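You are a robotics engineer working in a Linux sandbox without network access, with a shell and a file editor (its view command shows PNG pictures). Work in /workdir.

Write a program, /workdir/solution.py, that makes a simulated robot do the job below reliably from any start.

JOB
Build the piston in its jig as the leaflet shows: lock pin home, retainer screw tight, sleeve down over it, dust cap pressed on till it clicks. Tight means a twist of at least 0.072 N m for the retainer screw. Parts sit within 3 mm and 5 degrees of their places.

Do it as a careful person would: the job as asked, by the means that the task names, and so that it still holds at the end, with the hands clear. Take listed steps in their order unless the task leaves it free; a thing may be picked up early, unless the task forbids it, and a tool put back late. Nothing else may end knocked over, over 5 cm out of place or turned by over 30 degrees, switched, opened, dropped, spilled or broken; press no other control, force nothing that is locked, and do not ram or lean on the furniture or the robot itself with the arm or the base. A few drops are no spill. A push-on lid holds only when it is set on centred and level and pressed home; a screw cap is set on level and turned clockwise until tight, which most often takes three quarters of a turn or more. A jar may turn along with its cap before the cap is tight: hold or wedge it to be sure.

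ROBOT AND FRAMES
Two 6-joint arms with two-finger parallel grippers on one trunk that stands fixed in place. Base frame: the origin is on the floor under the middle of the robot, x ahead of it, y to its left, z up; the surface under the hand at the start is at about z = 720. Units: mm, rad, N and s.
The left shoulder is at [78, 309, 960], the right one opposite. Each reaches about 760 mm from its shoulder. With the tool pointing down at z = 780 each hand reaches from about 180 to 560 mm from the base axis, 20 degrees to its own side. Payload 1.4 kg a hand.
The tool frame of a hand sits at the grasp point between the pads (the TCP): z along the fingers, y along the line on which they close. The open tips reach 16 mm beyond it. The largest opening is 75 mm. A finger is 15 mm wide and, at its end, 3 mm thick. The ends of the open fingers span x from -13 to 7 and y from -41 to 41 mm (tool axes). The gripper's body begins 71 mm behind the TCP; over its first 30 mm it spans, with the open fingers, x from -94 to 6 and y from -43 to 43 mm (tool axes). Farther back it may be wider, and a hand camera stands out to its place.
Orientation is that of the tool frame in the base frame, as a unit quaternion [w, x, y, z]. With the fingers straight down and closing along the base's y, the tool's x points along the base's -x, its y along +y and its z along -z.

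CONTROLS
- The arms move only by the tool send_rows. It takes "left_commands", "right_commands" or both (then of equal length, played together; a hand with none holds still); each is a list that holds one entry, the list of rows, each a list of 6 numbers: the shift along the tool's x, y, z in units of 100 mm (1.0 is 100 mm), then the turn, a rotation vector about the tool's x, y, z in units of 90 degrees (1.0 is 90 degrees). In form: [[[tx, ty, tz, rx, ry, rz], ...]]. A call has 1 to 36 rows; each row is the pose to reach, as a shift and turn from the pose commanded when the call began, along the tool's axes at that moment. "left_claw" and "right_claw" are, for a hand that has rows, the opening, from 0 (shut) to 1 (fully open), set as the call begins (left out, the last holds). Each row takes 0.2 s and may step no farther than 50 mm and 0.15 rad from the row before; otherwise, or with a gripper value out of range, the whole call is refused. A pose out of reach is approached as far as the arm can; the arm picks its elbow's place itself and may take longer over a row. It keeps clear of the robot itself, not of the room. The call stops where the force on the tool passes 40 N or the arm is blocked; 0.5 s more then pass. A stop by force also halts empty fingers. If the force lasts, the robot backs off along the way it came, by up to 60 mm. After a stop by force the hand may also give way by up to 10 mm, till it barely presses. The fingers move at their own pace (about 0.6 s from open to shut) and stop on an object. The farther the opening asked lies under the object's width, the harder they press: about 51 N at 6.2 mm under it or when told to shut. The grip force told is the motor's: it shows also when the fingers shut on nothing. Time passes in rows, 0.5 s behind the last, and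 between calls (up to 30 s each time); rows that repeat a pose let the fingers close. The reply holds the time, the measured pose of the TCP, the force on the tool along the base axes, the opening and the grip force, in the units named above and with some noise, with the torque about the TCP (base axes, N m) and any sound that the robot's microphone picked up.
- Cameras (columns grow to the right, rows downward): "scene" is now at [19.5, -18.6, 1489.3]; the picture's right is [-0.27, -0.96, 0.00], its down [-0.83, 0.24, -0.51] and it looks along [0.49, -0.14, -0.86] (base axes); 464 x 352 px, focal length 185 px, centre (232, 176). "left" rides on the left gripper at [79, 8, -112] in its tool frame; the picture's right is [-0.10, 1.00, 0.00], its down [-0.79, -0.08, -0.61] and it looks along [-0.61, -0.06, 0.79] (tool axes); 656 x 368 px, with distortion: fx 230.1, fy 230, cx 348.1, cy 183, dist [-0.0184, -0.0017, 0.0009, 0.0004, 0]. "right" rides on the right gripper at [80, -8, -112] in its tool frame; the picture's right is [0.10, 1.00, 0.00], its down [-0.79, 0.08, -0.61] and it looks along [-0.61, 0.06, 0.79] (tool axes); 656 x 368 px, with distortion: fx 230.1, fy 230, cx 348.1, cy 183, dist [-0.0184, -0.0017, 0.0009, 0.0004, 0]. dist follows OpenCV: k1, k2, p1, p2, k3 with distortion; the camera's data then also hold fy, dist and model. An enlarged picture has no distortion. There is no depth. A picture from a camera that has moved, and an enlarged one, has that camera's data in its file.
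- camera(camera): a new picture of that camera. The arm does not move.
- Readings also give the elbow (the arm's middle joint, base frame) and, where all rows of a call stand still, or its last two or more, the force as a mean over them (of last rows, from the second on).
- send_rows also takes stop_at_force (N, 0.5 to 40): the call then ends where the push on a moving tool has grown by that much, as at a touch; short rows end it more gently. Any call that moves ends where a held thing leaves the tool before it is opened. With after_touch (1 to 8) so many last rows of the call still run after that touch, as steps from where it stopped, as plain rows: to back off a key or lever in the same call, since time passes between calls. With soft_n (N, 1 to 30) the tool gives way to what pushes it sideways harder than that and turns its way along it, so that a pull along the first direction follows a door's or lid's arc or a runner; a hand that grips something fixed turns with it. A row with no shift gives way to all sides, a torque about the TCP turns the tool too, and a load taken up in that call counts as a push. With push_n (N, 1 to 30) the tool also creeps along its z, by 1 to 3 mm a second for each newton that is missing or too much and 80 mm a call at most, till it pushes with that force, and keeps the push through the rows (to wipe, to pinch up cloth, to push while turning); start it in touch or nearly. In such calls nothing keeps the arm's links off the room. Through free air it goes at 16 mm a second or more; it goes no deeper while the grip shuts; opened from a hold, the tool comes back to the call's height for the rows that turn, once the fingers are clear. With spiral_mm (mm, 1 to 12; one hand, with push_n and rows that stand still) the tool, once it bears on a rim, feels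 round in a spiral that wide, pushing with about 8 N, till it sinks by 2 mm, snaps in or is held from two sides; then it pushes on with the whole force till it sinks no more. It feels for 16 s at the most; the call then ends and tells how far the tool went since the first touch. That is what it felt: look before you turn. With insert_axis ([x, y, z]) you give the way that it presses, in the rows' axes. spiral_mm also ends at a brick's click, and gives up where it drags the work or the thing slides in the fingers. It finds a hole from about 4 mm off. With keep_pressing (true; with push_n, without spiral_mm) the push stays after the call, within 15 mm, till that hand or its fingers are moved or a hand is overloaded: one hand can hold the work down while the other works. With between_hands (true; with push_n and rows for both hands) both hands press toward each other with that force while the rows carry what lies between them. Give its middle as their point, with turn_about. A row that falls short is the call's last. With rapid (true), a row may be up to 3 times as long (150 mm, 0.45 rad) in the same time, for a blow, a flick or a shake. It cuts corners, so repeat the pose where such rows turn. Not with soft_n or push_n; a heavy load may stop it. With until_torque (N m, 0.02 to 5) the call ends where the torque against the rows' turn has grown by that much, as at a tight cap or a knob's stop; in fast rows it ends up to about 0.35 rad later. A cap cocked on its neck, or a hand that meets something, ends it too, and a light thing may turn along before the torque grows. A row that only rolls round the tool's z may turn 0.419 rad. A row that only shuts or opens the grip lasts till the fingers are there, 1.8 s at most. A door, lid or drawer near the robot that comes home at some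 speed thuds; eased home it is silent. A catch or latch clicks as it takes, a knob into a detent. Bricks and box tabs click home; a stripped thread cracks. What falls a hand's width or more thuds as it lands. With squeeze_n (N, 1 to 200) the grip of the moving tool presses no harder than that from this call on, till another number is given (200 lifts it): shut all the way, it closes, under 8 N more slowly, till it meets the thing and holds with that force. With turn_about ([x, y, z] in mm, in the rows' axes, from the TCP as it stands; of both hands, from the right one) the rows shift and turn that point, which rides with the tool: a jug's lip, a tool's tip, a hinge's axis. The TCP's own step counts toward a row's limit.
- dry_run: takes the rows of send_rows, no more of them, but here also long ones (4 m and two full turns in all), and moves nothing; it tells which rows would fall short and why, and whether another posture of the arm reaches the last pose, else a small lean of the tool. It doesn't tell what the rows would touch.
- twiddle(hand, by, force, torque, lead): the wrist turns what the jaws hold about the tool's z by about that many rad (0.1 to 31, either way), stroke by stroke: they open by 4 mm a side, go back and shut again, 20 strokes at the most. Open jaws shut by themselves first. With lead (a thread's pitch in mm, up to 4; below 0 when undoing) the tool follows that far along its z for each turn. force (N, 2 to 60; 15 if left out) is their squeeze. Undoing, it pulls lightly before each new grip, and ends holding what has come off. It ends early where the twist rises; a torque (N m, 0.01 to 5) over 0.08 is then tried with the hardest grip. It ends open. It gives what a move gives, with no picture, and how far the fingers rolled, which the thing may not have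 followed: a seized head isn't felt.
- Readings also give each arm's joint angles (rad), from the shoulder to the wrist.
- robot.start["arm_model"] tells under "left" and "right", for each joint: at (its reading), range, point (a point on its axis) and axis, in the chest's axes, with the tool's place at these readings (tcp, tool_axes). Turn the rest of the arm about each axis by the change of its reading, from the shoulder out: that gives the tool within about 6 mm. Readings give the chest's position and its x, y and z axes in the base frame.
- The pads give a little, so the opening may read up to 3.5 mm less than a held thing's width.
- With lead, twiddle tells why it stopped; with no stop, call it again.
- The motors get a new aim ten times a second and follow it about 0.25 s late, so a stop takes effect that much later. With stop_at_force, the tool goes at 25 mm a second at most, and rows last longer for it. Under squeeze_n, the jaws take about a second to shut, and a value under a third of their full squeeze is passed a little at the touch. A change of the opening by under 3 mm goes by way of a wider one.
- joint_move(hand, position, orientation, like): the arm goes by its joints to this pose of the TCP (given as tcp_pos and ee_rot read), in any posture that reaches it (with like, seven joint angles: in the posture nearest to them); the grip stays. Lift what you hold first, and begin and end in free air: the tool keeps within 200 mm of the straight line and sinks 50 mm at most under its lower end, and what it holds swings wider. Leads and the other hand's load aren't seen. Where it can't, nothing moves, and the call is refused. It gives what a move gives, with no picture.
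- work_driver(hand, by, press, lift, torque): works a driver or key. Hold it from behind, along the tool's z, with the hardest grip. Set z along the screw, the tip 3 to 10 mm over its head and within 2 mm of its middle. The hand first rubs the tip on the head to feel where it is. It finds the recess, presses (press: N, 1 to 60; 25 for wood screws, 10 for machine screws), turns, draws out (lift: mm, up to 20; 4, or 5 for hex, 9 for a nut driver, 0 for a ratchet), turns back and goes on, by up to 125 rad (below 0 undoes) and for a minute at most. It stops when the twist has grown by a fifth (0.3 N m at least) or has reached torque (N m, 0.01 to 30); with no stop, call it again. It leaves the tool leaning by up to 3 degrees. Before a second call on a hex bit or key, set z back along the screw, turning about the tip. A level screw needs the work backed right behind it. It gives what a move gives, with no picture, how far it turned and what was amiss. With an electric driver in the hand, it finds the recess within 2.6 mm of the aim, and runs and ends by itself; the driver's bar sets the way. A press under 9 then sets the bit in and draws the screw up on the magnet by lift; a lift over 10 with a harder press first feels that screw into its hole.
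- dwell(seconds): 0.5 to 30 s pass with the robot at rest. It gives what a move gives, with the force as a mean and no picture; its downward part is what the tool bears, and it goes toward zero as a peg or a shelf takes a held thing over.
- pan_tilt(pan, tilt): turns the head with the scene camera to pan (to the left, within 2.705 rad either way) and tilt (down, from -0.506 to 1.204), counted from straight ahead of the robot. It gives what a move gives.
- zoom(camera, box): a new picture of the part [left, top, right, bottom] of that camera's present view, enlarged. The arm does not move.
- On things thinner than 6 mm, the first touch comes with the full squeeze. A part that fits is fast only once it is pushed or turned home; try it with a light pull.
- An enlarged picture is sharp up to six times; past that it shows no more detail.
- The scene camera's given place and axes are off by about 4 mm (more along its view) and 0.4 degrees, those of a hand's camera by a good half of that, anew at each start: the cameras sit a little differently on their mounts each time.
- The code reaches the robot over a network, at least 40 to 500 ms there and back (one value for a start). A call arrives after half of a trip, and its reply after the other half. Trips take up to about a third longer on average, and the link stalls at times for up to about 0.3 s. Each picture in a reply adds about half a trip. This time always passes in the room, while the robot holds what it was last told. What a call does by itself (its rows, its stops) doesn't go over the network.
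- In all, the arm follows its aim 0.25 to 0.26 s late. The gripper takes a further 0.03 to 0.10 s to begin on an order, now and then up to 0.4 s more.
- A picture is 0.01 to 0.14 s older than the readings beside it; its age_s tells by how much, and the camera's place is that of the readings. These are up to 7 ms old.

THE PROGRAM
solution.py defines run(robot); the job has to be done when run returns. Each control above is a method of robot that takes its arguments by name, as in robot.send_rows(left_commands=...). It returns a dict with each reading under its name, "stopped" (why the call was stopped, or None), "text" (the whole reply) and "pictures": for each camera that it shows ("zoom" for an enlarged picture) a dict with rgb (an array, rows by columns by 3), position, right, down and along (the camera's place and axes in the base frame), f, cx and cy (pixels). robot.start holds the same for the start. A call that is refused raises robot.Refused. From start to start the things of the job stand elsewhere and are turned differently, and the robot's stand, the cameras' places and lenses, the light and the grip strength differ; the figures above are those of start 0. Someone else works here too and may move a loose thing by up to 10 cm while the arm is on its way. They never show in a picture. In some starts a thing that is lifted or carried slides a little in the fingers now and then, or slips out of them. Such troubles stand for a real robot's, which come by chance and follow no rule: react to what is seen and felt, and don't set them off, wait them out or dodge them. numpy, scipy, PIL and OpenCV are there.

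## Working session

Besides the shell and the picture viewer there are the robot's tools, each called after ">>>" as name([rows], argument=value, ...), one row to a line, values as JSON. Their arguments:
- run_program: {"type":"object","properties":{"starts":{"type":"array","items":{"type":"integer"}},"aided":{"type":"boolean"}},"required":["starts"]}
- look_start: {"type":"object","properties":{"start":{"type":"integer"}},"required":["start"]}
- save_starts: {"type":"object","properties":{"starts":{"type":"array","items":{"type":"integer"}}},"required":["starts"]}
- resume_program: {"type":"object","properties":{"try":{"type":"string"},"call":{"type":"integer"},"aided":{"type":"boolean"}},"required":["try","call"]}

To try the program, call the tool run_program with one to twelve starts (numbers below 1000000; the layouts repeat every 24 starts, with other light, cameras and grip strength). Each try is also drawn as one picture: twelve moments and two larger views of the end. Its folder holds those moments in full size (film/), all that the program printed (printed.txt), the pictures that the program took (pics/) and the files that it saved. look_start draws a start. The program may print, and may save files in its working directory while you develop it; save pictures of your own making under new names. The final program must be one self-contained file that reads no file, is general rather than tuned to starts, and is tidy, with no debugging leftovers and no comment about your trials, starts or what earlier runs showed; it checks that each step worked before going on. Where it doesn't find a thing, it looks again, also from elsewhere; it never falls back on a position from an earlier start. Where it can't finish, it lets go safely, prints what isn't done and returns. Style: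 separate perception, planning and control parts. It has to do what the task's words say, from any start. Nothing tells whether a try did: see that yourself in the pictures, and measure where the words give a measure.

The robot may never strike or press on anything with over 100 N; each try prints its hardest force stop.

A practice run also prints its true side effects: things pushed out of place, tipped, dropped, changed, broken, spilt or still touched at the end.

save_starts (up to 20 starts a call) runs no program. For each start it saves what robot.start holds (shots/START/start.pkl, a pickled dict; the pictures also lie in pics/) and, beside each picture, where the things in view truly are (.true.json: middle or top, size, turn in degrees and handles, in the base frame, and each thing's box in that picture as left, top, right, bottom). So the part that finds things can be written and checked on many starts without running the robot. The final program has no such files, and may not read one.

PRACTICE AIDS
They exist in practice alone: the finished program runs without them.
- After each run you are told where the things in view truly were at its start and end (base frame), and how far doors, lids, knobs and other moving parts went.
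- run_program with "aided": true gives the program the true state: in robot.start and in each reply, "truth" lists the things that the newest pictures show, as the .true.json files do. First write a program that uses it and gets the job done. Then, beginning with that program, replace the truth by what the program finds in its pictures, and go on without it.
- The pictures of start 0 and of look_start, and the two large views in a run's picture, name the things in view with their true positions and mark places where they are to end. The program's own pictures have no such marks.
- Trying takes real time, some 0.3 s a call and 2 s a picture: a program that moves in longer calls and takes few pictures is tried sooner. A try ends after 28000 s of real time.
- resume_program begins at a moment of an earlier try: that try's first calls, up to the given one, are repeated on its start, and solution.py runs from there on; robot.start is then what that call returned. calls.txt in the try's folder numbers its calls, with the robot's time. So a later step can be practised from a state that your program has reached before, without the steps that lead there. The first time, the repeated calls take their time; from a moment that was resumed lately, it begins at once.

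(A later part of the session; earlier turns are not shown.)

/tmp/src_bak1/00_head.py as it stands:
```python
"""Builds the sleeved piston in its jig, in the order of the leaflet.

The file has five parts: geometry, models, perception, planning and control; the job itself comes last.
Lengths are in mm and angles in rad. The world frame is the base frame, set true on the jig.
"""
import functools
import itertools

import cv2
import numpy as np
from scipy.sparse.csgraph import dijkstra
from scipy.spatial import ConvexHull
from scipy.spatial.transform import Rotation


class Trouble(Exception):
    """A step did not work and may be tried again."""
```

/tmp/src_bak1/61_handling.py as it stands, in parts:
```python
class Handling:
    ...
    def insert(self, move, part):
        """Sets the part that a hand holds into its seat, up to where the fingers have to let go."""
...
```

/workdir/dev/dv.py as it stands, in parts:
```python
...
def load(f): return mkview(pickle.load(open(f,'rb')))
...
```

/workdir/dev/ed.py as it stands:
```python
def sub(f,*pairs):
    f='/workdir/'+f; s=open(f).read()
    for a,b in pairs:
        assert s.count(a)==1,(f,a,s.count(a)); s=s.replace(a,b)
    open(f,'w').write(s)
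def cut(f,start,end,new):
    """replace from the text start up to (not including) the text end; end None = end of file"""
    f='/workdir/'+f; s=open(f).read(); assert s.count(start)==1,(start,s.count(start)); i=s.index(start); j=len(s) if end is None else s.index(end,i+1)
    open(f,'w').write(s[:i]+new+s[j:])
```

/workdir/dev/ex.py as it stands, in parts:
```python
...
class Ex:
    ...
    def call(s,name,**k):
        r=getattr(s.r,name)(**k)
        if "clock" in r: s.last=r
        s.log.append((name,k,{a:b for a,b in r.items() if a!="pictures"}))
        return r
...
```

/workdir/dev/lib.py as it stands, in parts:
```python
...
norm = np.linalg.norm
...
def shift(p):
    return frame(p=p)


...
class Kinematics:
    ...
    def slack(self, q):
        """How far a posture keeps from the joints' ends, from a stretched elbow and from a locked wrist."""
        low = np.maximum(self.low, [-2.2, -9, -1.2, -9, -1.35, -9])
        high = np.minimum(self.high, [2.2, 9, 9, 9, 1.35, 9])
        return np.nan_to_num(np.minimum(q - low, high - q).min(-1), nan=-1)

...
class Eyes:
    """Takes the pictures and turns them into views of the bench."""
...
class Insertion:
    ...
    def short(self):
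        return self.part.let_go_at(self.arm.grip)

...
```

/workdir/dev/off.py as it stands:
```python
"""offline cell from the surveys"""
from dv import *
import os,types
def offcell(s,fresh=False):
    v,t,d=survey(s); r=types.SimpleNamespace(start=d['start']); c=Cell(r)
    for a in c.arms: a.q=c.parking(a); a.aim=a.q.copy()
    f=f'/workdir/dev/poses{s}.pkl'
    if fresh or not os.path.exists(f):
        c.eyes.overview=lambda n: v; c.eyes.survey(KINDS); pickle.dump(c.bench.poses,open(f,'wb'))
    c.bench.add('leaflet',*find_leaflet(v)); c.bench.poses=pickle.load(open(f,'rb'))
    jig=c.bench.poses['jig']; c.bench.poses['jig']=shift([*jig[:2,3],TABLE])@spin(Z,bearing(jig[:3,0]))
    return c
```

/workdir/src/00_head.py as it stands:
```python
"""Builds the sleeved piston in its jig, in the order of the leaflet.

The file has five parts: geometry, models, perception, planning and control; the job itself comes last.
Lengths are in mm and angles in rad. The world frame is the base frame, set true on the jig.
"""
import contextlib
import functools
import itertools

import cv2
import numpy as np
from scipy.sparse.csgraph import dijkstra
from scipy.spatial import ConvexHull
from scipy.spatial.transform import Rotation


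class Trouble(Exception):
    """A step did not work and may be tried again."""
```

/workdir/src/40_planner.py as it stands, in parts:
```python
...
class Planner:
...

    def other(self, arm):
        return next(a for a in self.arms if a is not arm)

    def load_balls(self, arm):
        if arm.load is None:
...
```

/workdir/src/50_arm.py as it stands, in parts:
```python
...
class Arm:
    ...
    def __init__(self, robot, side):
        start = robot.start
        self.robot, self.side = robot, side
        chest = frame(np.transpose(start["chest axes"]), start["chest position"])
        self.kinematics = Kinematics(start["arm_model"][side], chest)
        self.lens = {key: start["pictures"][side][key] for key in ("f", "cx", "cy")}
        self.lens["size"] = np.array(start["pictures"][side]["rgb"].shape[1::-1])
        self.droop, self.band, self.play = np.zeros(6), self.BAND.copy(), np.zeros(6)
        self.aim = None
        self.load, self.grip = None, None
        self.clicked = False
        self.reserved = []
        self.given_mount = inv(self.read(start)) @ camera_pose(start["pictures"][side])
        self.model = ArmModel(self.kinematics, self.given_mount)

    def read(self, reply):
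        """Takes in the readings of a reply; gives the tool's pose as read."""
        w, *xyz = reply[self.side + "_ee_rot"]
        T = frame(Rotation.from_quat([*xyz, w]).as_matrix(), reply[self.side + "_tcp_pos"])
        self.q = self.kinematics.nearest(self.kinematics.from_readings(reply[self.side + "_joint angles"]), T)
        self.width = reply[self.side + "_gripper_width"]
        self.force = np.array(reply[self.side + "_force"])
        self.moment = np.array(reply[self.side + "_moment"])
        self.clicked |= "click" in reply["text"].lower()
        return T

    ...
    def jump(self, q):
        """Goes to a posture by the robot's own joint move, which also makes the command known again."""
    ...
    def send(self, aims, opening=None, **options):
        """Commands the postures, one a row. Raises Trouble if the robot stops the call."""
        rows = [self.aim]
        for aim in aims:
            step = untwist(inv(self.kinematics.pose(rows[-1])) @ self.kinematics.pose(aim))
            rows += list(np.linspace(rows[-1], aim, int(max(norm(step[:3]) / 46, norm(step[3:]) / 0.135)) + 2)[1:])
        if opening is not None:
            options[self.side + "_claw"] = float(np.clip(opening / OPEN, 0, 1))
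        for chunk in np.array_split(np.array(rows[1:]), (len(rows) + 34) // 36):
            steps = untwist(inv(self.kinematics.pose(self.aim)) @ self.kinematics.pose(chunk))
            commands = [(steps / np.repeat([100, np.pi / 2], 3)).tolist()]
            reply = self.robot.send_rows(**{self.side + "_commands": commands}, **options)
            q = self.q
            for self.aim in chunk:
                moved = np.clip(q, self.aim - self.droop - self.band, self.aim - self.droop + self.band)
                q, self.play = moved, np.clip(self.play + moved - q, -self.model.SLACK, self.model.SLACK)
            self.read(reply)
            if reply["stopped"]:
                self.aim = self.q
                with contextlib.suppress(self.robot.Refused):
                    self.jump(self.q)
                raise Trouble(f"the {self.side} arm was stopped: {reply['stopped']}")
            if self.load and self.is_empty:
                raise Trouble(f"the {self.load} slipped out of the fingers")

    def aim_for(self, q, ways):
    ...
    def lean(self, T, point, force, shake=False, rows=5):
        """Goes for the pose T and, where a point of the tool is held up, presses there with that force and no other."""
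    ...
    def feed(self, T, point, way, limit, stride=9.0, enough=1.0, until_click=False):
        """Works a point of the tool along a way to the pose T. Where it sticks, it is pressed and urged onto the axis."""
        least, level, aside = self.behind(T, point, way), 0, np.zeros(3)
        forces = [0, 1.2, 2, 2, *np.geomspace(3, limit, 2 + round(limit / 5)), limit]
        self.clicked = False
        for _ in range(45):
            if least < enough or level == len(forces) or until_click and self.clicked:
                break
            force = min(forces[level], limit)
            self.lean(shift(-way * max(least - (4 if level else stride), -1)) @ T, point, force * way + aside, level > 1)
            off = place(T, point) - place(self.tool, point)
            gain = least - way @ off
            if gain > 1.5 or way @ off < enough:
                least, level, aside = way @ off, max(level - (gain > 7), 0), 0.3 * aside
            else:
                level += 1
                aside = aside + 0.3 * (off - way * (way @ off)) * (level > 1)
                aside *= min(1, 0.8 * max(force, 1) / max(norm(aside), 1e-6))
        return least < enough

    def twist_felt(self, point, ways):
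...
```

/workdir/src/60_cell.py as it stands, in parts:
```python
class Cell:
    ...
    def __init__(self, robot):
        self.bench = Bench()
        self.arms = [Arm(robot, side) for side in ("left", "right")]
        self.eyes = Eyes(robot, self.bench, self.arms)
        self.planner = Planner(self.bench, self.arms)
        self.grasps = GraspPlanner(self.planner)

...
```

View /tmp/a.png

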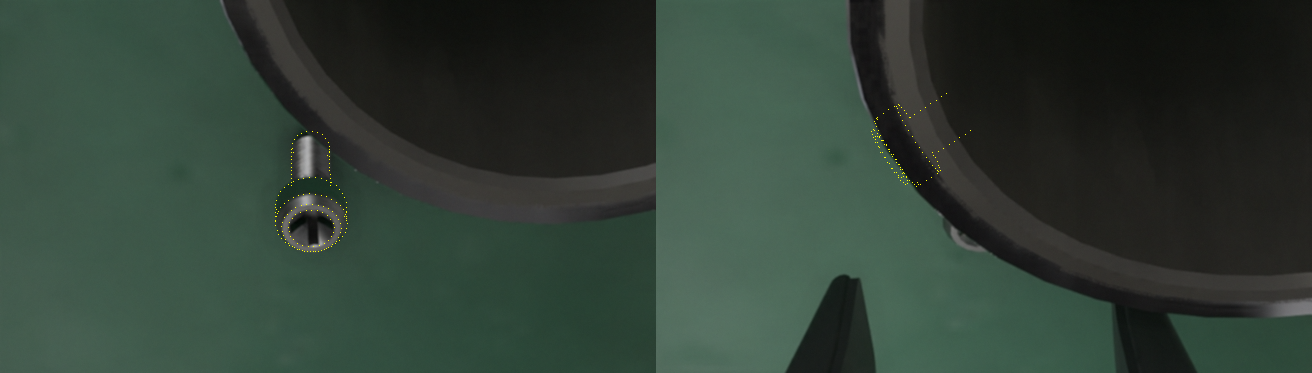

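```bash
cd /workdir/dev; cat t9.py t10.py t20.py dv.py | cut -c1-260; cat /tmp/t20.txt | grep -i -E "inf|none" | head; W=170 ./p.sh 026_start9 130 200 | grep -E "choose|examine|^pin" | head
```

```text
from off import *
import sys
def desc(arm,T):
    q=arm.kinematics.solve(T); return 'tilt %d/slope %d slack %.2f'%(np.arccos(-T[2,2])/DEG*np.sign(-T[2,0]),abs(np.arcsin(T[2,1]))/DEG,arm.kinematics.slack(q))
def plan(c,quiet=False):
    g=c.grasps; b=c.bench; ok=True
    for n,p in PARTS.items():
        for k in range(4):
            t0=time.time()
            try: m=g.choose(p)
            except Trouble as e: print('  ',n,e,b.middle(n).round(),b.poses[n][:3,2],b.poses[n][:3,0]); ok=False; break
            if not quiet or not m.seats or m.cost>9: print('  %-8s %s h%d %s cost %.1f open %d'%(m.part.name,m.arm.side[0],m.part.holds.index(m.hold),'seat' if m.seats else 'LAY ',m.cost,m.opening-m.hold.width),'| pick',desc(m.arm,b.poses[m.part.name]@m.grasp)
            if m.seats: break
            b.poses[m.part.name]=m.goal
        else: ok=False; print('  ',n,'LOOPS')
        b.poses[n]=b.seat(p)
        if p.push:
            b.poses[n]=p.before(b.seat(p),p.short)
            try: m=g.choose_push(p,b.seat(p))
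            except Trouble as e: print('  ',e); ok=False
            b.poses[n]=b.seat(p)
        if n=='screw' and not quiet:
            arm,P=g.choose_stroke(b.seat(p),c.arms,14); S=g.choose_stroke(b.seat(p),[arm],5)[1]; print('  strokes',arm.side,len(P),desc(arm,P[0]),len(S),desc(arm,S[0]))
        b.mount(p)
    return ok
if __name__=='__main__':
  for s in map(int,sys.argv[1:]):
    print('start',s); plan(offcell(s))
from off import *
def why(c,arm,T,opening):
    b=c.bench; q=arm.model.solve(T)
    if np.isnan(q).any(): return 'nan'
    C,R=arm.model.balls(q,opening); D={k:min((pr.moved(Tk).distance(C)-R)[3:].min() for pr in b.shapes[k].prisms) for k,Tk in b.poses.items()}; D['table']=(C[:,2]-R-720).min(); D['room']=min((pr.distance(C)-R)[3:].min() for pr in ROOM)
    k=min(D,key=D.get); return '%s %.1f'%(k,D[k])
if __name__=='__main__':
  for s,n in ((4,'rod'),(7,'pin')):
    c=offcell(s); v,t,d=survey(s); g=GraspPlanner(c.planner); b=c.bench; p=PARTS[n]; T=b.poses[n]
    print(s,n,T[:3,3],T[:3,2],T[:3,0],'jig',b.poses['jig'][:3,3])
    for arm in c.arms:
      for h in p.holds:
        P=T@h.grasps; e=g.ease(arm,P); ok=np.isfinite(e)
        if not ok.any(): continue
        q=arm.model.solve(P[ok]); cl=c.planner.clearance(arm,q,h.width+7,alone=True); 
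        for i in np.argsort(-cl)[:4]:
            t=P[ok][i]
            print('  ',arm.side,h.width,ok.sum(),'tilt %d'%(np.arccos(-t[2,2])/DEG),'slope %d'%(np.arcsin(t[2,1])/DEG),[why(c,arm,shift(z*Z)@t,h.width+7) for z in (0,9,30)],why(c,arm,t,h.width))
"""random layouts: python3 t20.py first last"""
from t9 import *
REG={'rod':((250,720),(-150,390)),'pin':((280,650),(-120,280)),'screw':((290,715),(-310,110)),'sleeve':((310,640),(0,430)),'cap':((250,660),(60,370))}
def layout(k):
    r=np.random.default_rng(k); c=offcell(k%12); b=c.bench; jy=b.poses['jig'][1,3]
    for n in REG: b.poses.pop(n)
    for n,(xs,ys) in REG.items():
        K=KINDS[n]
        while True:
            rest=K.rests[0] if n!='rod' else K.rests[r.choice([0,0,0,0,1,2])]
            T=K.lying(rest,(r.uniform(*xs),jy+r.uniform(*ys)),r.uniform(0,2*np.pi)); S=place(T,K.shape.skin)
            if min(p.distance(S).min() for p in b.prisms())>8 and abs(T[1,3])<430: b.poses[n]=T; break
    return c
if __name__=='__main__':
    bad=[]
    for k in (range(int(sys.argv[1]),int(sys.argv[2])) if len(sys.argv)==3 else map(int,sys.argv[1:])):
        print('layout',k,flush=True)
        if not plan(layout(k),True): bad.append(k)
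    print('bad',bad)
"""dev helpers on top of lib.py"""
from lib import *
import pickle,glob,inspect,time
from PIL import Image
from mont import mont
np.set_printoptions(precision=2,suppress=True,linewidth=190)
def campose(p): return frame(Rotation.from_matrix(np.array([p["right"],p["down"],p["along"]]).T).as_matrix(),p["position"])
def mkview(p): return View(p['rgb'],p['f'],(p['cx'],p['cy']),campose(p))
def load(f): return mkview(pickle.load(open(f,'rb')))
JIG={0:(530,-150),7:(530,-150),8:(530,-150),9:(530,-150),1:(580,-200),2:(480,-150),5:(480,-150),3:(530,50),4:(530,-100),11:(530,-100),6:(480,-100),10:(480,0)}
def jigpose(s): return shift([JIG[s][0]-10,JIG[s][1],720])
def survey(s):
    d=pickle.load(open(f'/workdir/runs/015_start{s}/survey.pkl','rb')); t=d['tiles']
    v=mkview(dict(t[0],rgb=np.vstack([np.hstack([x['rgb'] for x in t[i:i+3]]) for i in (0,3)])))
    return v,{x['name'].split()[-1]:x for x in d['truth']},d
def draw(v,things,scale=2,crop=True,pad=15):
    im=cv2.resize(v.rgb,None,fx=scale,fy=scale,interpolation=cv2.INTER_CUBIC); U=[]
    for k,(shape,T) in enumerate(things):
        _,uv,n,W,ok=v.outline(shape,T); uv=uv[ok]; U.append(uv)
        for p in (uv+.5)*scale-.5: cv2.circle(im,(int(round(p[0])),int(round(p[1]))),1 if scale>2.5 else 0,[(255,255,0),(0,255,255),(255,0,255)][k%3],-1)
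    U=np.vstack(U) if U else []
    if crop and len(U):
        lo=np.maximum((U.min(0)-pad)*scale,0).astype(int); hi=((U.max(0)+pad)*scale).astype(int); im=im[lo[1]:hi[1],lo[0]:hi[0]]
    return Image.fromarray(im)
def sheet(ims,out='/tmp/a.png',cols=5,size=300):
    mont([i.resize((max(1,int(i.width*size/max(i.size))),max(1,int(i.height*size/max(i.size)))),Image.LANCZOS) for i in ims],out,cols)
def bundle(make,free,views,Ts,priors,reaches=(6,4,3,2.5,2,2),psig=2.,par=None):
    """shape parameters shared, one pose per view (priors: information matrices)"""
    par=dict({k:p.default for k,p in inspect.signature(make).parameters.items()},**(par or {})); p0=dict(par); free=free or list(par); Ts=list(Ts); T0=list(Ts); F=len(free)
    for reach in reaches:
        sh=make(**par); H=np.eye(F)/psig**2; b=np.array([p0[f]-par[f] for f in free])/psig**2; others=[]; keep=[]
        for f in free:
            for e in (.01,-.01):
                o=make(**{**par,f:par[f]+e})
                if len(o.edges(np.ones(3)*99))==len(sh.edges(np.ones(3)*99)): break
            others.append((o,e))
        for k,(v,T) in enumerate(zip(views,Ts)):
            T=Ts[k]=Fit([v],sh,T,priors[k],(reach,),T0[k]).pose; m=Fit.match(v,sh,T,reach)
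            if not m: continue
            _,P,px,n,w=m; M=inv(v.pose)@T; eye=inv(M)[:3,3]; E=sh.edges(eye)[:,:3]
            i=np.array([np.abs(E-p).sum(1).argmin() for p in P]); L=place(M,P); r=((px-v.pixels(L))*n).sum(1)
            a=np.c_[n,-(n*L[:,:2]).sum(1)/L[:,2]]*v.focal/L[:,2:]@M[:3,:3]
            J=np.c_[np.array([((o.edges(eye)[i,:3]-P)/e*a).sum(1) for o,e in others]).T,a,np.cross(P,a)]
            w=.25*w/(1+(r/(.35*reach))**2)**2; A=J.T@(J*w[:,None]); g=J.T@(w*r); A[F:,F:]+=priors[k]; g[F:]-=priors[k]@untwist(inv(T0[k])@T)
            S=np.linalg.solve(A[F:,F:],A[F:,:F]); H+=A[:F,:F]-A[:F,F:]@S; b+=g[:F]-S.T@g[F:]; keep.append((k,S))
        x=np.linalg.solve(H,b)
        for j,f in enumerate(free): par[f]+=x[j]
        for k,S in keep: Ts[k]=Ts[k]@twist(-S@x)
    sd=np.sqrt(np.diag(np.linalg.inv(H))); sh=make(**par)
    print(make.__name__,', '.join(f"{f}={par[f]:.2f}" for f in free),'\n  sd',sd,'edges',np.array([Fit.judge(v,sh,T)[0] for v,T in zip(views,Ts)]))
    return par,Ts
def register(v,T0,reach=40):
    sh=jig_shape(); c=T0[:3,3]
    P=slide(v,sh,shift(c)@spin(v.pose[:3,2],np.array([-4,0,4])*DEG),reach)
    if not P: return None
    f=max((Fit([v],sh,T,belief(T,15,.1),(12,10,8,6,4,3,2,2)) for T in P[:2]),key=lambda f:f.score)
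    return f
[141 336s] choose pin right hold 1 LAY cost 9.7 spare 17 tilt 39 slope 1 | tilt 30 slope 5
[145 353s] examine pin right True moved [-7.26 -0.07  0.  ] turn [2.17 0.22 6.38] dz -5.8 scores [0.43 0.38]
pin: no hand can get at the pin
pin: no hand can get at the pin
pin: no hand can get at the pin
pin: no hand can get at the pin
pin: no hand can get at the pin
pin: no hand can get at the pin
[145 353s] choose seal right hold 0 seat cost 2.0 spare 17 tilt 14 slope 0 | tilt 14 slope 0
[147 359s] examine seal right True moved [-0.16 -2.16  0.  ] turn [0.04 0.54 0.08] dz 5.0 scores [0.58]
```

```bash
cd /workdir/dev; cat off.py; sed -i "s/((4,'rod'),(7,'pin'))/((4,'rod'),(9,'pin'))/" t10.py; python3 t10.py 2>&1 | cut -c1-200; python3 - <<'E'
import json,glob
for s in range(12):
    d=json.load(open(glob.glob(f'/workdir/shots/{s}/pics/*scene.true.json')[0])); d=d if isinstance(d,list) else d['things']
    print(s,' '.join('%s(%d,%d%s)'%(t['name'].split()[-1][:5],*t['centre'][:2],(' y%d t%d'%(t['yaw'],t['tilt']) if t['name'].split()[-1] in('rod','pin') else '')) for t in d if t['name'].split()[-1] in('rod','pin','sleeve','screw','cap','seal','retainer')))
E
```

```text
"""offline cell from the surveys"""
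from dv import *
import os,types
def offcell(s,fresh=False):
    v,t,d=survey(s); r=types.SimpleNamespace(start=d['start']); c=Cell(r)
    for a in c.arms: a.q=c.parking(a); a.aim=a.q.copy()
    f=f'/workdir/dev/poses{s}.pkl'
    if fresh or not os.path.exists(f):
        c.eyes.overview=lambda n: v; c.eyes.survey(KINDS); pickle.dump(c.bench.poses,open(f,'wb'))
    c.bench.add('leaflet',*find_leaflet(v)); c.bench.poses=pickle.load(open(f,'rb'))
    jig=c.bench.poses['jig']; c.bench.poses['jig']=shift([*jig[:2,3],TABLE])@spin(Z,bearing(jig[:3,0]))
    return c
4 rod [749.21 196.03 743.47] [0.79 0.6  0.08] [-0.6  0.8  0. ] jig [530.26 -99.89 720.  ]
   left 47.1 21 tilt 51 slope -39 ['table -1.2', 'rod -2.3', 'rod -3.3'] rod 0.1
   left 47.1 21 tilt 55 slope -49 ['table -3.7', 'rod -3.3', 'rod -4.3'] table -1.1
   left 47.1 21 tilt 62 slope -49 ['table -3.7', 'rod -3.3', 'rod -4.8'] fork -1.5
   left 47.1 21 tilt 58 slope -49 ['table -3.8', 'rod -3.3', 'rod -4.5'] table -1.1
9 pin [ 629.04 -272.19  729.58] [-0.05  1.   -0.02] [-0.   -0.02 -1.  ] jig [ 530.07 -153.15  720.  ]
   right 22.5 108 tilt 14 slope 9 ['table 0.8', 'pin 2.5', 'leaflet 11.5'] pin 0.0
   right 22.5 108 tilt 23 slope 9 ['table 0.2', 'pin 2.3', 'pin 13.8'] pin 0.0
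   right 22.5 108 tilt 12 slope -9 ['driver -0.2', 'driver -0.2', 'driver -0.1'] driver -0.2
   right 22.5 108 tilt 32 slope 9 ['table -0.3', 'pin 2.2', 'pin 13.4'] pin 0.0
   right 23.3 5 tilt 29 slope 0 ['pin 0.7', 'pin 5.9', 'pin 22.8'] pin 0.7
   right 23.3 5 tilt 39 slope 0 ['pin 0.7', 'pin 5.5', 'pin 21.6'] pin 0.7
   right 23.3 5 tilt 19 slope 0 ['pin 0.7', 'leaflet 2.9', 'leaflet 5.0'] pin 0.7
   right 23.3 5 tilt 49 slope 0 ['board -3.1', 'pin 5.1', 'pin 20.2'] board -3.1
0 rod(392,-110 y134 t86) pin(450,129 y-172 t6) seal(421,-346) retai(465,-413) sleev(620,140) screw(528,-54) cap(557,221)
1 rod(452,-198 y14 t75) pin(430,-258 y67 t6) seal(465,-397) retai(493,-472) sleev(462,113) cap(430,-25)
2 rod(633,-2 y125 t86) pin(550,127 y91 t6) seal(412,-380) retai(372,-449) sleev(540,279) screw(427,-265) cap(248,-12)
3 rod(428,29 y-142 t81) pin(393,-13 y160 t10) seal(458,-172) retai(469,-251) sleev(315,54) screw(298,-9) cap(627,117)
4 rod(714,178 y-143 t86) pin(397,-10 y-172 t6) seal(416,-287) retai(407,-366) sleev(473,316) screw(522,-408) cap(468,115)
5 rod(572,-141 y-155 t86) pin(378,-38 y-34 t15) seal(424,-391) retai(455,-465) sleev(395,120) screw(301,-193) cap(573,170)
6 rod(519,-216 y-5 t86) pin(343,-70 y22 t6) seal(295,-239) retai(300,-319) sleev(327,184) cap(570,197)
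7 rod(502,196 y-1 t86) pin(640,-88 y-47 t6) seal(429,-375) retai(392,-446) sleev(395,-154) screw(459,-54) cap(295,48)
8 rod(411,-120 y59 t86) pin(279,3 y-142 t6) seal(491,-382) retai(471,-460) sleev(607,-59) cap(344,227)
9 rod(288,-153 y-171 t86) pin(618,-252 y0 t6) seal(397,-331) retai(353,-398) sleev(476,73) screw(406,-43) cap(622,143)
10 rod(246,124 y-7 t86) pin(568,-62 y-8 t6) seal(399,-215) retai(373,-291) sleev(363,294) cap(646,360)
11 rod(577,287 y178 t86) pin(588,-103 y20 t6) seal(438,-317) retai(485,-382) sleev(541,208) screw(484,-209) cap(361,222)
```

```bash
cd /workdir; cat > /tmp/e.py <<'E'
import sys; sys.path.insert(0,'/workdir/dev')
from ed import *
sub('src/00_head.py',('''    """A step did not work and may be tried again."""
''','''    """A step did not work and may be tried again."""


class Stopped(Trouble):
    """The robot has cut a move short."""
'''))
sub('src/50_arm.py',
('''        self.clicked = False
        self.reserved = []
''','''        self.clicked = False
        self.reserved = []
        self.other = None
'''),
('''        self.clicked |= "click" in reply["text"].lower()
''','''        self.clicked |= any(sound in str(reply.get("heard")) for sound in ("snap", "click"))
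'''),
('''        if np.isnan(q).any():
            raise Trouble(f"the {self.side} arm cannot reach that far")
''','''        if (self.kinematics.slack(q) < -0.02).any():
            raise Trouble(f"the {self.side} arm cannot reach there")
'''),
('''            if reply["stopped"]:
                self.aim = self.q
                with contextlib.suppress(self.robot.Refused):
                    self.jump(self.q)
                raise Trouble(f"the {self.side} arm was stopped: {reply['stopped']}")
            if self.load and self.is_empty:
                raise Trouble(f"the {self.load} slipped out of the fingers")
''','''            cut_short = reply["stopped"] or "out of reach" in reply["text"] and "out of reach"
            if cut_short:
                self.start_afresh(reply)
            if self.load and self.is_empty:
                raise Trouble(f"the {self.load} slipped out of the fingers")
            if cut_short:
                raise Stopped(f"the {self.side} arm was stopped: {cut_short}")

    def start_afresh(self, reply):
        """After a stop the robot has changed the commands of both arms; this makes them known again."""
        self.other.read(reply)
        for arm, q in ((self, self.q), (self.other, self.other.q)):
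            arm.aim = q
            with contextlib.suppress(self.robot.Refused):
                arm.jump(q)
'''),
('''        """Commands the postures, one a row. Raises Trouble if the robot stops the call."""''','''        """Commands the postures, one a row. Raises Trouble if the robot stops the call or the load is lost."""'''),
('''        self.clicked = False
        for _ in range(45):''','''        for _ in range(45):'''),
('''            self.lean(shift(-way * max(least - (4 if level else stride), -1)) @ T, point, force * way + aside, level > 1)
''','''            try:
                self.lean(shift(-way * max(least - (4 if level else stride), -1)) @ T, point, force * way + aside, level > 1)
            except Stopped:
                break
'''),
('''                aside *= min(1, 0.8 * max(force, 1) / max(norm(aside), 1e-6))
        return least < enough
''','''                aside *= min(1, 0.8 * max(force, 1) / max(norm(aside), 1e-6))
'''))
sub('src/60_cell.py',('''        self.eyes = Eyes(robot, self.bench, self.arms)
''','''        self.arms[0].other, self.arms[1].other = self.arms[::-1]
        self.eyes = Eyes(robot, self.bench, self.arms)
'''))
sub('src/40_planner.py',('''    def other(self, arm):
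        return next(a for a in self.arms if a is not arm)

''',''))
E
python3 /tmp/e.py; sed -i -E 's/(self\.planner|cell\.planner|self)\.other\(arm\)/arm.other/g' src/*.py; grep -n "other" src/*.py | grep -v '"""' | cut -c1-150; grep -E "inspect (screw|retainer)" runs/026_start*/printed.txt | cut -c1-190 | sed 's/runs.026_//;s/.printed.txt//'; W=150 dev/p.sh 026_start0 299 455 | grep -E "measure|advance|feed|inspect"
```

```text
src/40_planner.py:48:                spots, sizes = self.taken_up_by(arm.other)
src/40_planner.py:115:        across = bearing(arm.other.camera[:3, 3] - target)
src/40_planner.py:142:        other = arm.other
src/40_planner.py:143:        spots, sizes = other.model.balls(other.posture, other.width)
src/41_grasps.py:101:        for other in PARTS.values():
src/41_grasps.py:102:            if move.cost < 13 or other is part or other.name in bench.mounted or other.name not in bench.poses:
src/41_grasps.py:104:            if norm(places - bench.middle(other.name), axis=1).min() < 170:
src/41_grasps.py:105:                kept = bench.poses.pop(other.name)
src/41_grasps.py:107:                bench.poses[other.name] = kept
src/41_grasps.py:109:                    picks = self.costs(self.pick_costs, other, kept, 15)
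src/41_grasps.py:110:                    asides = self.lay_outs(other, 15, picks, picks)
src/50_arm.py:34:        self.other = None
src/50_arm.py:113:        self.other.read(reply)
src/50_arm.py:114:        for arm, q in ((self, self.q), (self.other, self.other.q)):
src/60_cell.py:7:        self.arms[0].other, self.arms[1].other = self.arms[::-1]
src/60_cell.py:93:                self.park(arm.other)
src/61_handling.py:28:            self.cell.park(arm.other)
src/62_fitting.py:41:        self.observers = cell.watch(arm.other, place(self.tool_at(part.entry + 3), self.tip), [part.on])
src/62_fitting.py:79:    cell.park(arm.other)
src/62_fitting.py:106:        cell.park(arm.other)
start0:[454 911s] inspect retainer score 0.59 edges 0.70 worst 0.64 col 0.74 [-0.53 -0.4  -0.58 -0.29 -0.1   0.85] misfit [-0.58  0.66  0.3 ]
start0:[502 998s] inspect screw score 0.55 edges 0.60 worst 0.49 col 0.98 [  0.72   1.58   5.56  -0.1   -0.49 -59.57] misfit [5.56 1.73 0.48]
start0:[617 1289s] inspect screw score 0.50 edges 0.57 worst 0.45 col 0.98 [ -0.13  -1.43   0.98   0.42  -0.69 -42.03] misfit [0.98 1.44 0.79]
start0:[1008 2150s] inspect screw score 0.55 edges 0.64 worst 0.60 col 0.98 [  0.73  -0.67  -0.46  -1.15  -0.38 -42.03] misfit [-0.46  0.99  1.18]
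start0:[1428 3059s] inspect screw score 0.58 edges 0.67 worst 0.66 col 0.98 [  0.07  -0.84  -0.81   0.43   0.39 -42.02] misfit [-0.81  0.84  0.56]
start0:[1886 4035s] inspect screw score 0.50 edges 0.57 worst 0.49 col 0.98 [  0.21  -1.02  -0.64  -1.09   0.04 -42.02] misfit [-0.64  1.04  1.06]
start0:[2304 4952s] inspect screw score 0.55 edges 0.64 worst 0.61 col 0.98 [  0.33  -0.74  -0.52   0.13  -0.91 -42.02] misfit [-0.52  0.81  0.9 ]
start3:[525 1247s] inspect retainer score 0.62 edges 0.72 worst 0.70 col 0.78 [-0.14 -0.18  0.24 -0.02  0.07  0.76] misfit [0.24 0.23 0.07]
start6:[383 948s] inspect retainer score 0.67 edges 0.74 worst 0.69 col 0.83 [ 0.81 -0.31  0.31 -0.42  0.18 68.93] misfit [0.31 0.87 0.43]
start6:[434 1042s] inspect screw score 0.59 edges 0.66 worst 0.61 col 0.98 [  0.76   0.2    4.7   -0.12   2.08 -39.64] misfit [4.7  0.78 2.04]
start6:[814 1946s] inspect screw score 0.56 edges 0.64 worst 0.55 col 0.98 [  1.3   -0.52  -0.37   0.32   0.86 -58.89] misfit [-0.37  1.4   0.88]
start6:[1193 2844s] inspect screw score 0.44 edges 0.51 worst 0.34 col 0.98 [  1.29  -0.91  -0.25   0.54   0.04 -58.89] misfit [-0.25  1.58  0.52]
start6:[1567 3816s] inspect screw score 0.48 edges 0.56 worst 0.41 col 0.98 [  0.96  -0.76  -0.43  -0.39   1.06 -58.89] misfit [-0.43  1.23  1.08]
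start6:[1939 4782s] inspect screw score 0.53 edges 0.62 worst 0.53 col 0.98 [  0.89  -0.68  -0.07  -0.26   0.25 -58.89] misfit [-0.07  1.12  0.34]
start9:[279 576s] inspect retainer score 0.58 edges 0.67 worst 0.65 col 0.77 [-0.09  0.12  0.21 -0.24 -0.07 20.95] misfit [0.21 0.15 0.25]
start9:[327 660s] inspect screw score 0.60 edges 0.66 worst 0.65 col 0.98 [  0.19   0.86   4.55  -0.57   1.47 -70.27] misfit [4.55 0.89 1.48]
start9:[740 1568s] inspect screw score 0.54 edges 0.62 worst 0.61 col 0.98 [  0.55   0.39  -0.49  -0.59   0.26 -49.99] misfit [-0.49  0.68  0.62]
start9:[1161 2428s] inspect screw score 0.56 edges 0.64 worst 0.61 col 0.98 [  0.3    0.68  -0.17  -0.56   0.34 -49.99] misfit [-0.17  0.74  0.64]
start9:[1267 2669s] inspect screw score 0.59 edges 0.67 worst 0.64 col 0.98 [ -0.29   0.5   -0.39  -0.48   0.47 -49.99] misfit [-0.39  0.57  0.65]
start9:[1386 2918s] inspect screw score 0.58 edges 0.67 worst 0.65 col 0.98 [  0.47   0.29  -0.27  -0.22  -0.05 -49.99] misfit [-0.27  0.55  0.22]
start9:[1811 3785s] inspect screw score 0.50 edges 0.57 worst 0.49 col 0.98 [  1.2    0.92  -0.63   0.48   0.78 -49.99] misfit [-0.63  1.52  0.89]
[299 664s] inspect seal score 0.55 edges 0.58 worst 0.57 col 0.95 [   0.6    -0.51    0.19    0.6    -0.83 -139.33] misfit [0.19 0.79 0.79]
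[308 690s] advance (-0.3,) off [-0.19  1.33 -1.75] rot [ 0.25  0.34 -0.01]
[311 696s] advance (-0.3,) off [ 0.65  1.66 -1.26] rot [0.06 0.14 0.25]
[322 722s] measure retainer tip [ 1.9  -7.11 22.59] axis [-0.75 -0.11] spin -1.3
[332 739s] measure retainer tip [ 1.72 -1.62  8.75] axis [-0.96  0.14] spin 0.4
[341 754s] measure retainer tip [ 0.63 -0.34  5.48] axis [-0.63 -0.33] spin 0.1
[342 758s] advance (1.0,) off [0.28 0.31 0.96] rot [ 0.56 -0.12  0.16]
[343 760s] advance (3.0,) off [0.19 0.41 0.84] rot [ 0.57 -0.15  0.17]
[349 763s] measure retainer tip [-0.61 -1.29 15.26] axis [0.41 0.25] spin 0.1
[357 778s] measure retainer tip [1.55 0.93 8.59] axis [-0.11  0.13] spin 0.7
[362 783s] measure retainer tip [ 0.6  -0.67  7.28] axis [0.29 0.36] spin 0.0
[363 787s] advance (1.0,) off [-0.09 -0.35  0.94] rot [-0.59  0.27  0.06]
[364 789s] advance (3.0,) off [ 0.   -0.18  0.87] rot [-0.68  0.24  0.06]
[370 792s] measure retainer tip [-2.48  1.55 13.12] axis [ 1.16 -0.96] spin 0.1
[378 806s] measure retainer tip [ 1.16 -2.01  8.82] axis [-1.08  1.52] spin 0.1
[385 815s] measure retainer tip [ 1.03 -0.75  8.82] axis [-1.46  1.21] spin -0.8
[386 820s] advance (1.0,) off [0.93 0.37 0.87] rot [-0.04 -1.53 -0.77]
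[387 822s] advance (3.0,) off [1.01 0.36 0.88] rot [-0.04 -1.55 -0.77]
[393 826s] measure retainer tip [-0.35  1.13 11.54] axis [ 0.33 -0.09] spin 0.2
[402 841s] measure retainer tip [2.54 0.14 9.81] axis [-0.  -0.2] spin 0.2
[409 851s] measure retainer tip [ 1.27 -0.27  7.82] axis [0.16 0.31] spin 1.3
[410 855s] advance (1.0,) off [1.74 1.65 1.96] rot [-0.34 -0.13  1.44]
[411 857s] advance (3.0,) off [2.65 2.07 1.05] rot [-0.33 -0.38  1.5 ]
[417 860s] measure retainer tip [ 2.19  0.76 18.87] axis [-0.77 -0.18] spin 0.1
[428 880s] measure retainer tip [ 1.01 -2.45  8.31] axis [0.09 1.58] spin 0.7
[434 887s] measure retainer tip [ 0.59 -1.06  9.26] axis [-0.13  0.87] spin -0.2
[441 897s] measure retainer tip [ 1.22 -0.54  9.17] axis [-0.32  0.71] spin 0.8
[442 901s] advance (1.0,) off [ 1.18  1.47 -0.01] rot [-0.47 -0.41  0.94]
[442 901s] feed True left -0.0
[447 903s] measure retainer tip [ 1.91 -0.72  3.98] axis [-0.27  0.62] spin 0.8
[454 911s] inspect retainer score 0.59 edges 0.70 worst 0.64 col 0.74 [-0.53 -0.4  -0.58 -0.29 -0.1   0.85] misfit [-0.58  0.66  0.3 ]
```

```bash
cd /workdir; ls; wc -l src/*.py dev/*.py; cat src/00_head.py src/10_geometry.py
```

```text
build.py
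dev
pics
runs
shots
solution.py
src
start0
    22 src/00_head.py
   104 src/10_geometry.py
   119 src/20_shapes.py
   178 src/21_things.py
    77 src/22_kinematics.py
   190 src/23_parts.py
    98 src/24_arm_model.py
   242 src/30_vision.py
    89 src/31_find.py
   232 src/32_eyes.py
   146 src/40_planner.py
   192 src/41_grasps.py
   269 src/50_arm.py
    99 src/60_cell.py
    97 src/61_handling.py
   150 src/62_fitting.py
    92 src/70_job.py
    20 dev/a1.py
    15 dev/a2.py
    23 dev/a3.py
    68 dev/a4.py
     4 dev/a5.py
    47 dev/a6.py
    27 dev/a7.py
    20 dev/a8.py
    45 dev/b2.py
    76 dev/calib.py
    57 dev/dv.py
    23 dev/e1.py
    13 dev/e2.py
    19 dev/e3.py
    15 dev/e_base.py
    30 dev/e_ilc.py
    30 dev/e_ilc2.py
    31 dev/e_single.py
    30 dev/e_survey.py
     9 dev/ed.py
    78 dev/ex.py
   116 dev/harness.py
    25 dev/jigm.py
    47 dev/kin.py
     6 dev/lg.py
  2416 dev/lib.py
    12 dev/mont.py
    12 dev/off.py
    50 dev/parts.py
     9 dev/setp.py
    21 dev/st.py
    12 dev/t1.py
    18 dev/t10.py
    10 dev/t11.py
     9 dev/t12.py
    15 dev/t13.py
    21 dev/t14.py
     7 dev/t15.py
     8 dev/t16.py
    10 dev/t17.py
     7 dev/t18.py
    11 dev/t19.py
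    10 dev/t2.py
    19 dev/t20.py
    28 dev/t3.py
     4 dev/t4.py
    22 dev/t5.py
    11 dev/t6.py
     9 dev/t7.py
    13 dev/t8.py
    28 dev/t9.py
   142 dev/vis.py
    29 dev/vw.py
    10 dev/z.py
  6243 total
"""Builds the sleeved piston in its jig, in the order of the leaflet.

The file has five parts: geometry, models, perception, planning and control; the job itself comes last.
Lengths are in mm and angles in rad. The world frame is the base frame, set true on the jig.
"""
import contextlib
import functools
import itertools

import cv2
import numpy as np
from scipy.sparse.csgraph import dijkstra
from scipy.spatial import ConvexHull
from scipy.spatial.transform import Rotation


class Trouble(Exception):
    """A step did not work and may be tried again."""


class Stopped(Trouble):
    """The robot has cut a move short."""
# ======================================================================================================
# Geometry
# ======================================================================================================

X, Y, Z = np.eye(3)
CROSS = np.array([np.cross(np.eye(3), axis).ravel() for axis in (X, Y, Z)])
DEG = np.pi / 180
norm = np.linalg.norm


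def unit(v):
    v = np.asarray(v, float)
    return v / np.maximum(norm(v, axis=-1, keepdims=True), 1e-12)


def wrap(angle):
    return (angle + np.pi) % (2 * np.pi) - np.pi


def bearing(v):
    return np.arctan2(v[..., 1], v[..., 0])


def rotation(vector):
    vector = np.asarray(vector, float)
    angle = norm(vector, axis=-1)[..., None, None]
    K = (unit(vector) @ CROSS).reshape(vector.shape[:-1] + (3, 3))
    return np.eye(3) + np.sin(angle) * K + (1 - np.cos(angle)) * K @ K


def rotation_vector(R):
    return Rotation.from_matrix(R.reshape(-1, 3, 3)).as_rotvec().reshape(R.shape[:-1])


def frame(R=np.eye(3), p=(0, 0, 0)):
    """A pose, or a stack of poses, as 4 x 4 matrices."""
    R, p = np.asarray(R, float), np.asarray(p, float)
    T = np.zeros(np.broadcast_shapes(R.shape[:-2], p.shape[:-1]) + (4, 4))
    T[..., :3, :3], T[..., :3, 3], T[..., 3, 3] = R, p, 1
    return T


def shift(p):
    return frame(p=p)


def spin(axis, angle):
    return frame(rotation(np.multiply.outer(angle, axis)))


def inv(T):
    R = np.swapaxes(T[..., :3, :3], -1, -2)
    return frame(R, -(R @ T[..., :3, 3:])[..., 0])


def place(T, points):
    """The points, given in the frame T, in the frame that T is given in."""
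    points = np.asarray(points, float)
    origin = T[..., :3, 3] if points.ndim == 1 else T[..., None, :3, 3]
    return points @ np.swapaxes(T[..., :3, :3], -1, -2) + origin


def twist(x):
    x = np.asarray(x, float)
    return frame(rotation(x[..., 3:]), x[..., :3])


def untwist(T):
    return np.concatenate([T[..., :3, 3], rotation_vector(T[..., :3, :3])], -1)


def adjoint(T):
    """Carries a small twist from the frame T into the frame that T is given in."""
    R = T[:3, :3]
    return np.block([[R, np.cross(T[:3, 3], R.T).T], [np.zeros((3, 3)), R]])


def turn_between(a, b):
    axis = np.cross(a, b)
    return rotation(unit(axis) * np.arctan2(norm(axis), np.dot(a, b)))


def angle_between(a, b):
    return np.arccos(np.clip(np.sum(unit(a) * unit(b), -1), -1, 1))


def between(A, B, count):
    """Poses on the straight way from A to B, both included."""
    t = np.linspace(0, 1, count + 1)[:, None]
    turn = rotation_vector(B[:3, :3] @ A[:3, :3].T)
    return frame(rotation(t * turn) @ A[:3, :3], A[:3, 3] + t * (B[:3, 3] - A[:3, 3]))


DOWN = spin(Y, np.pi)


def leaning(heading, tilt):
    """A tool with level jaws: straight down, then leaned by tilt toward heading, away from its camera."""
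    return spin(Z, heading) @ spin(Y, -np.asarray(tilt)) @ DOWN


def grid(*axes):
    """All combinations of the values, one array for each axis."""
    return [a.ravel() for a in np.meshgrid(*axes, indexing="ij")]
```

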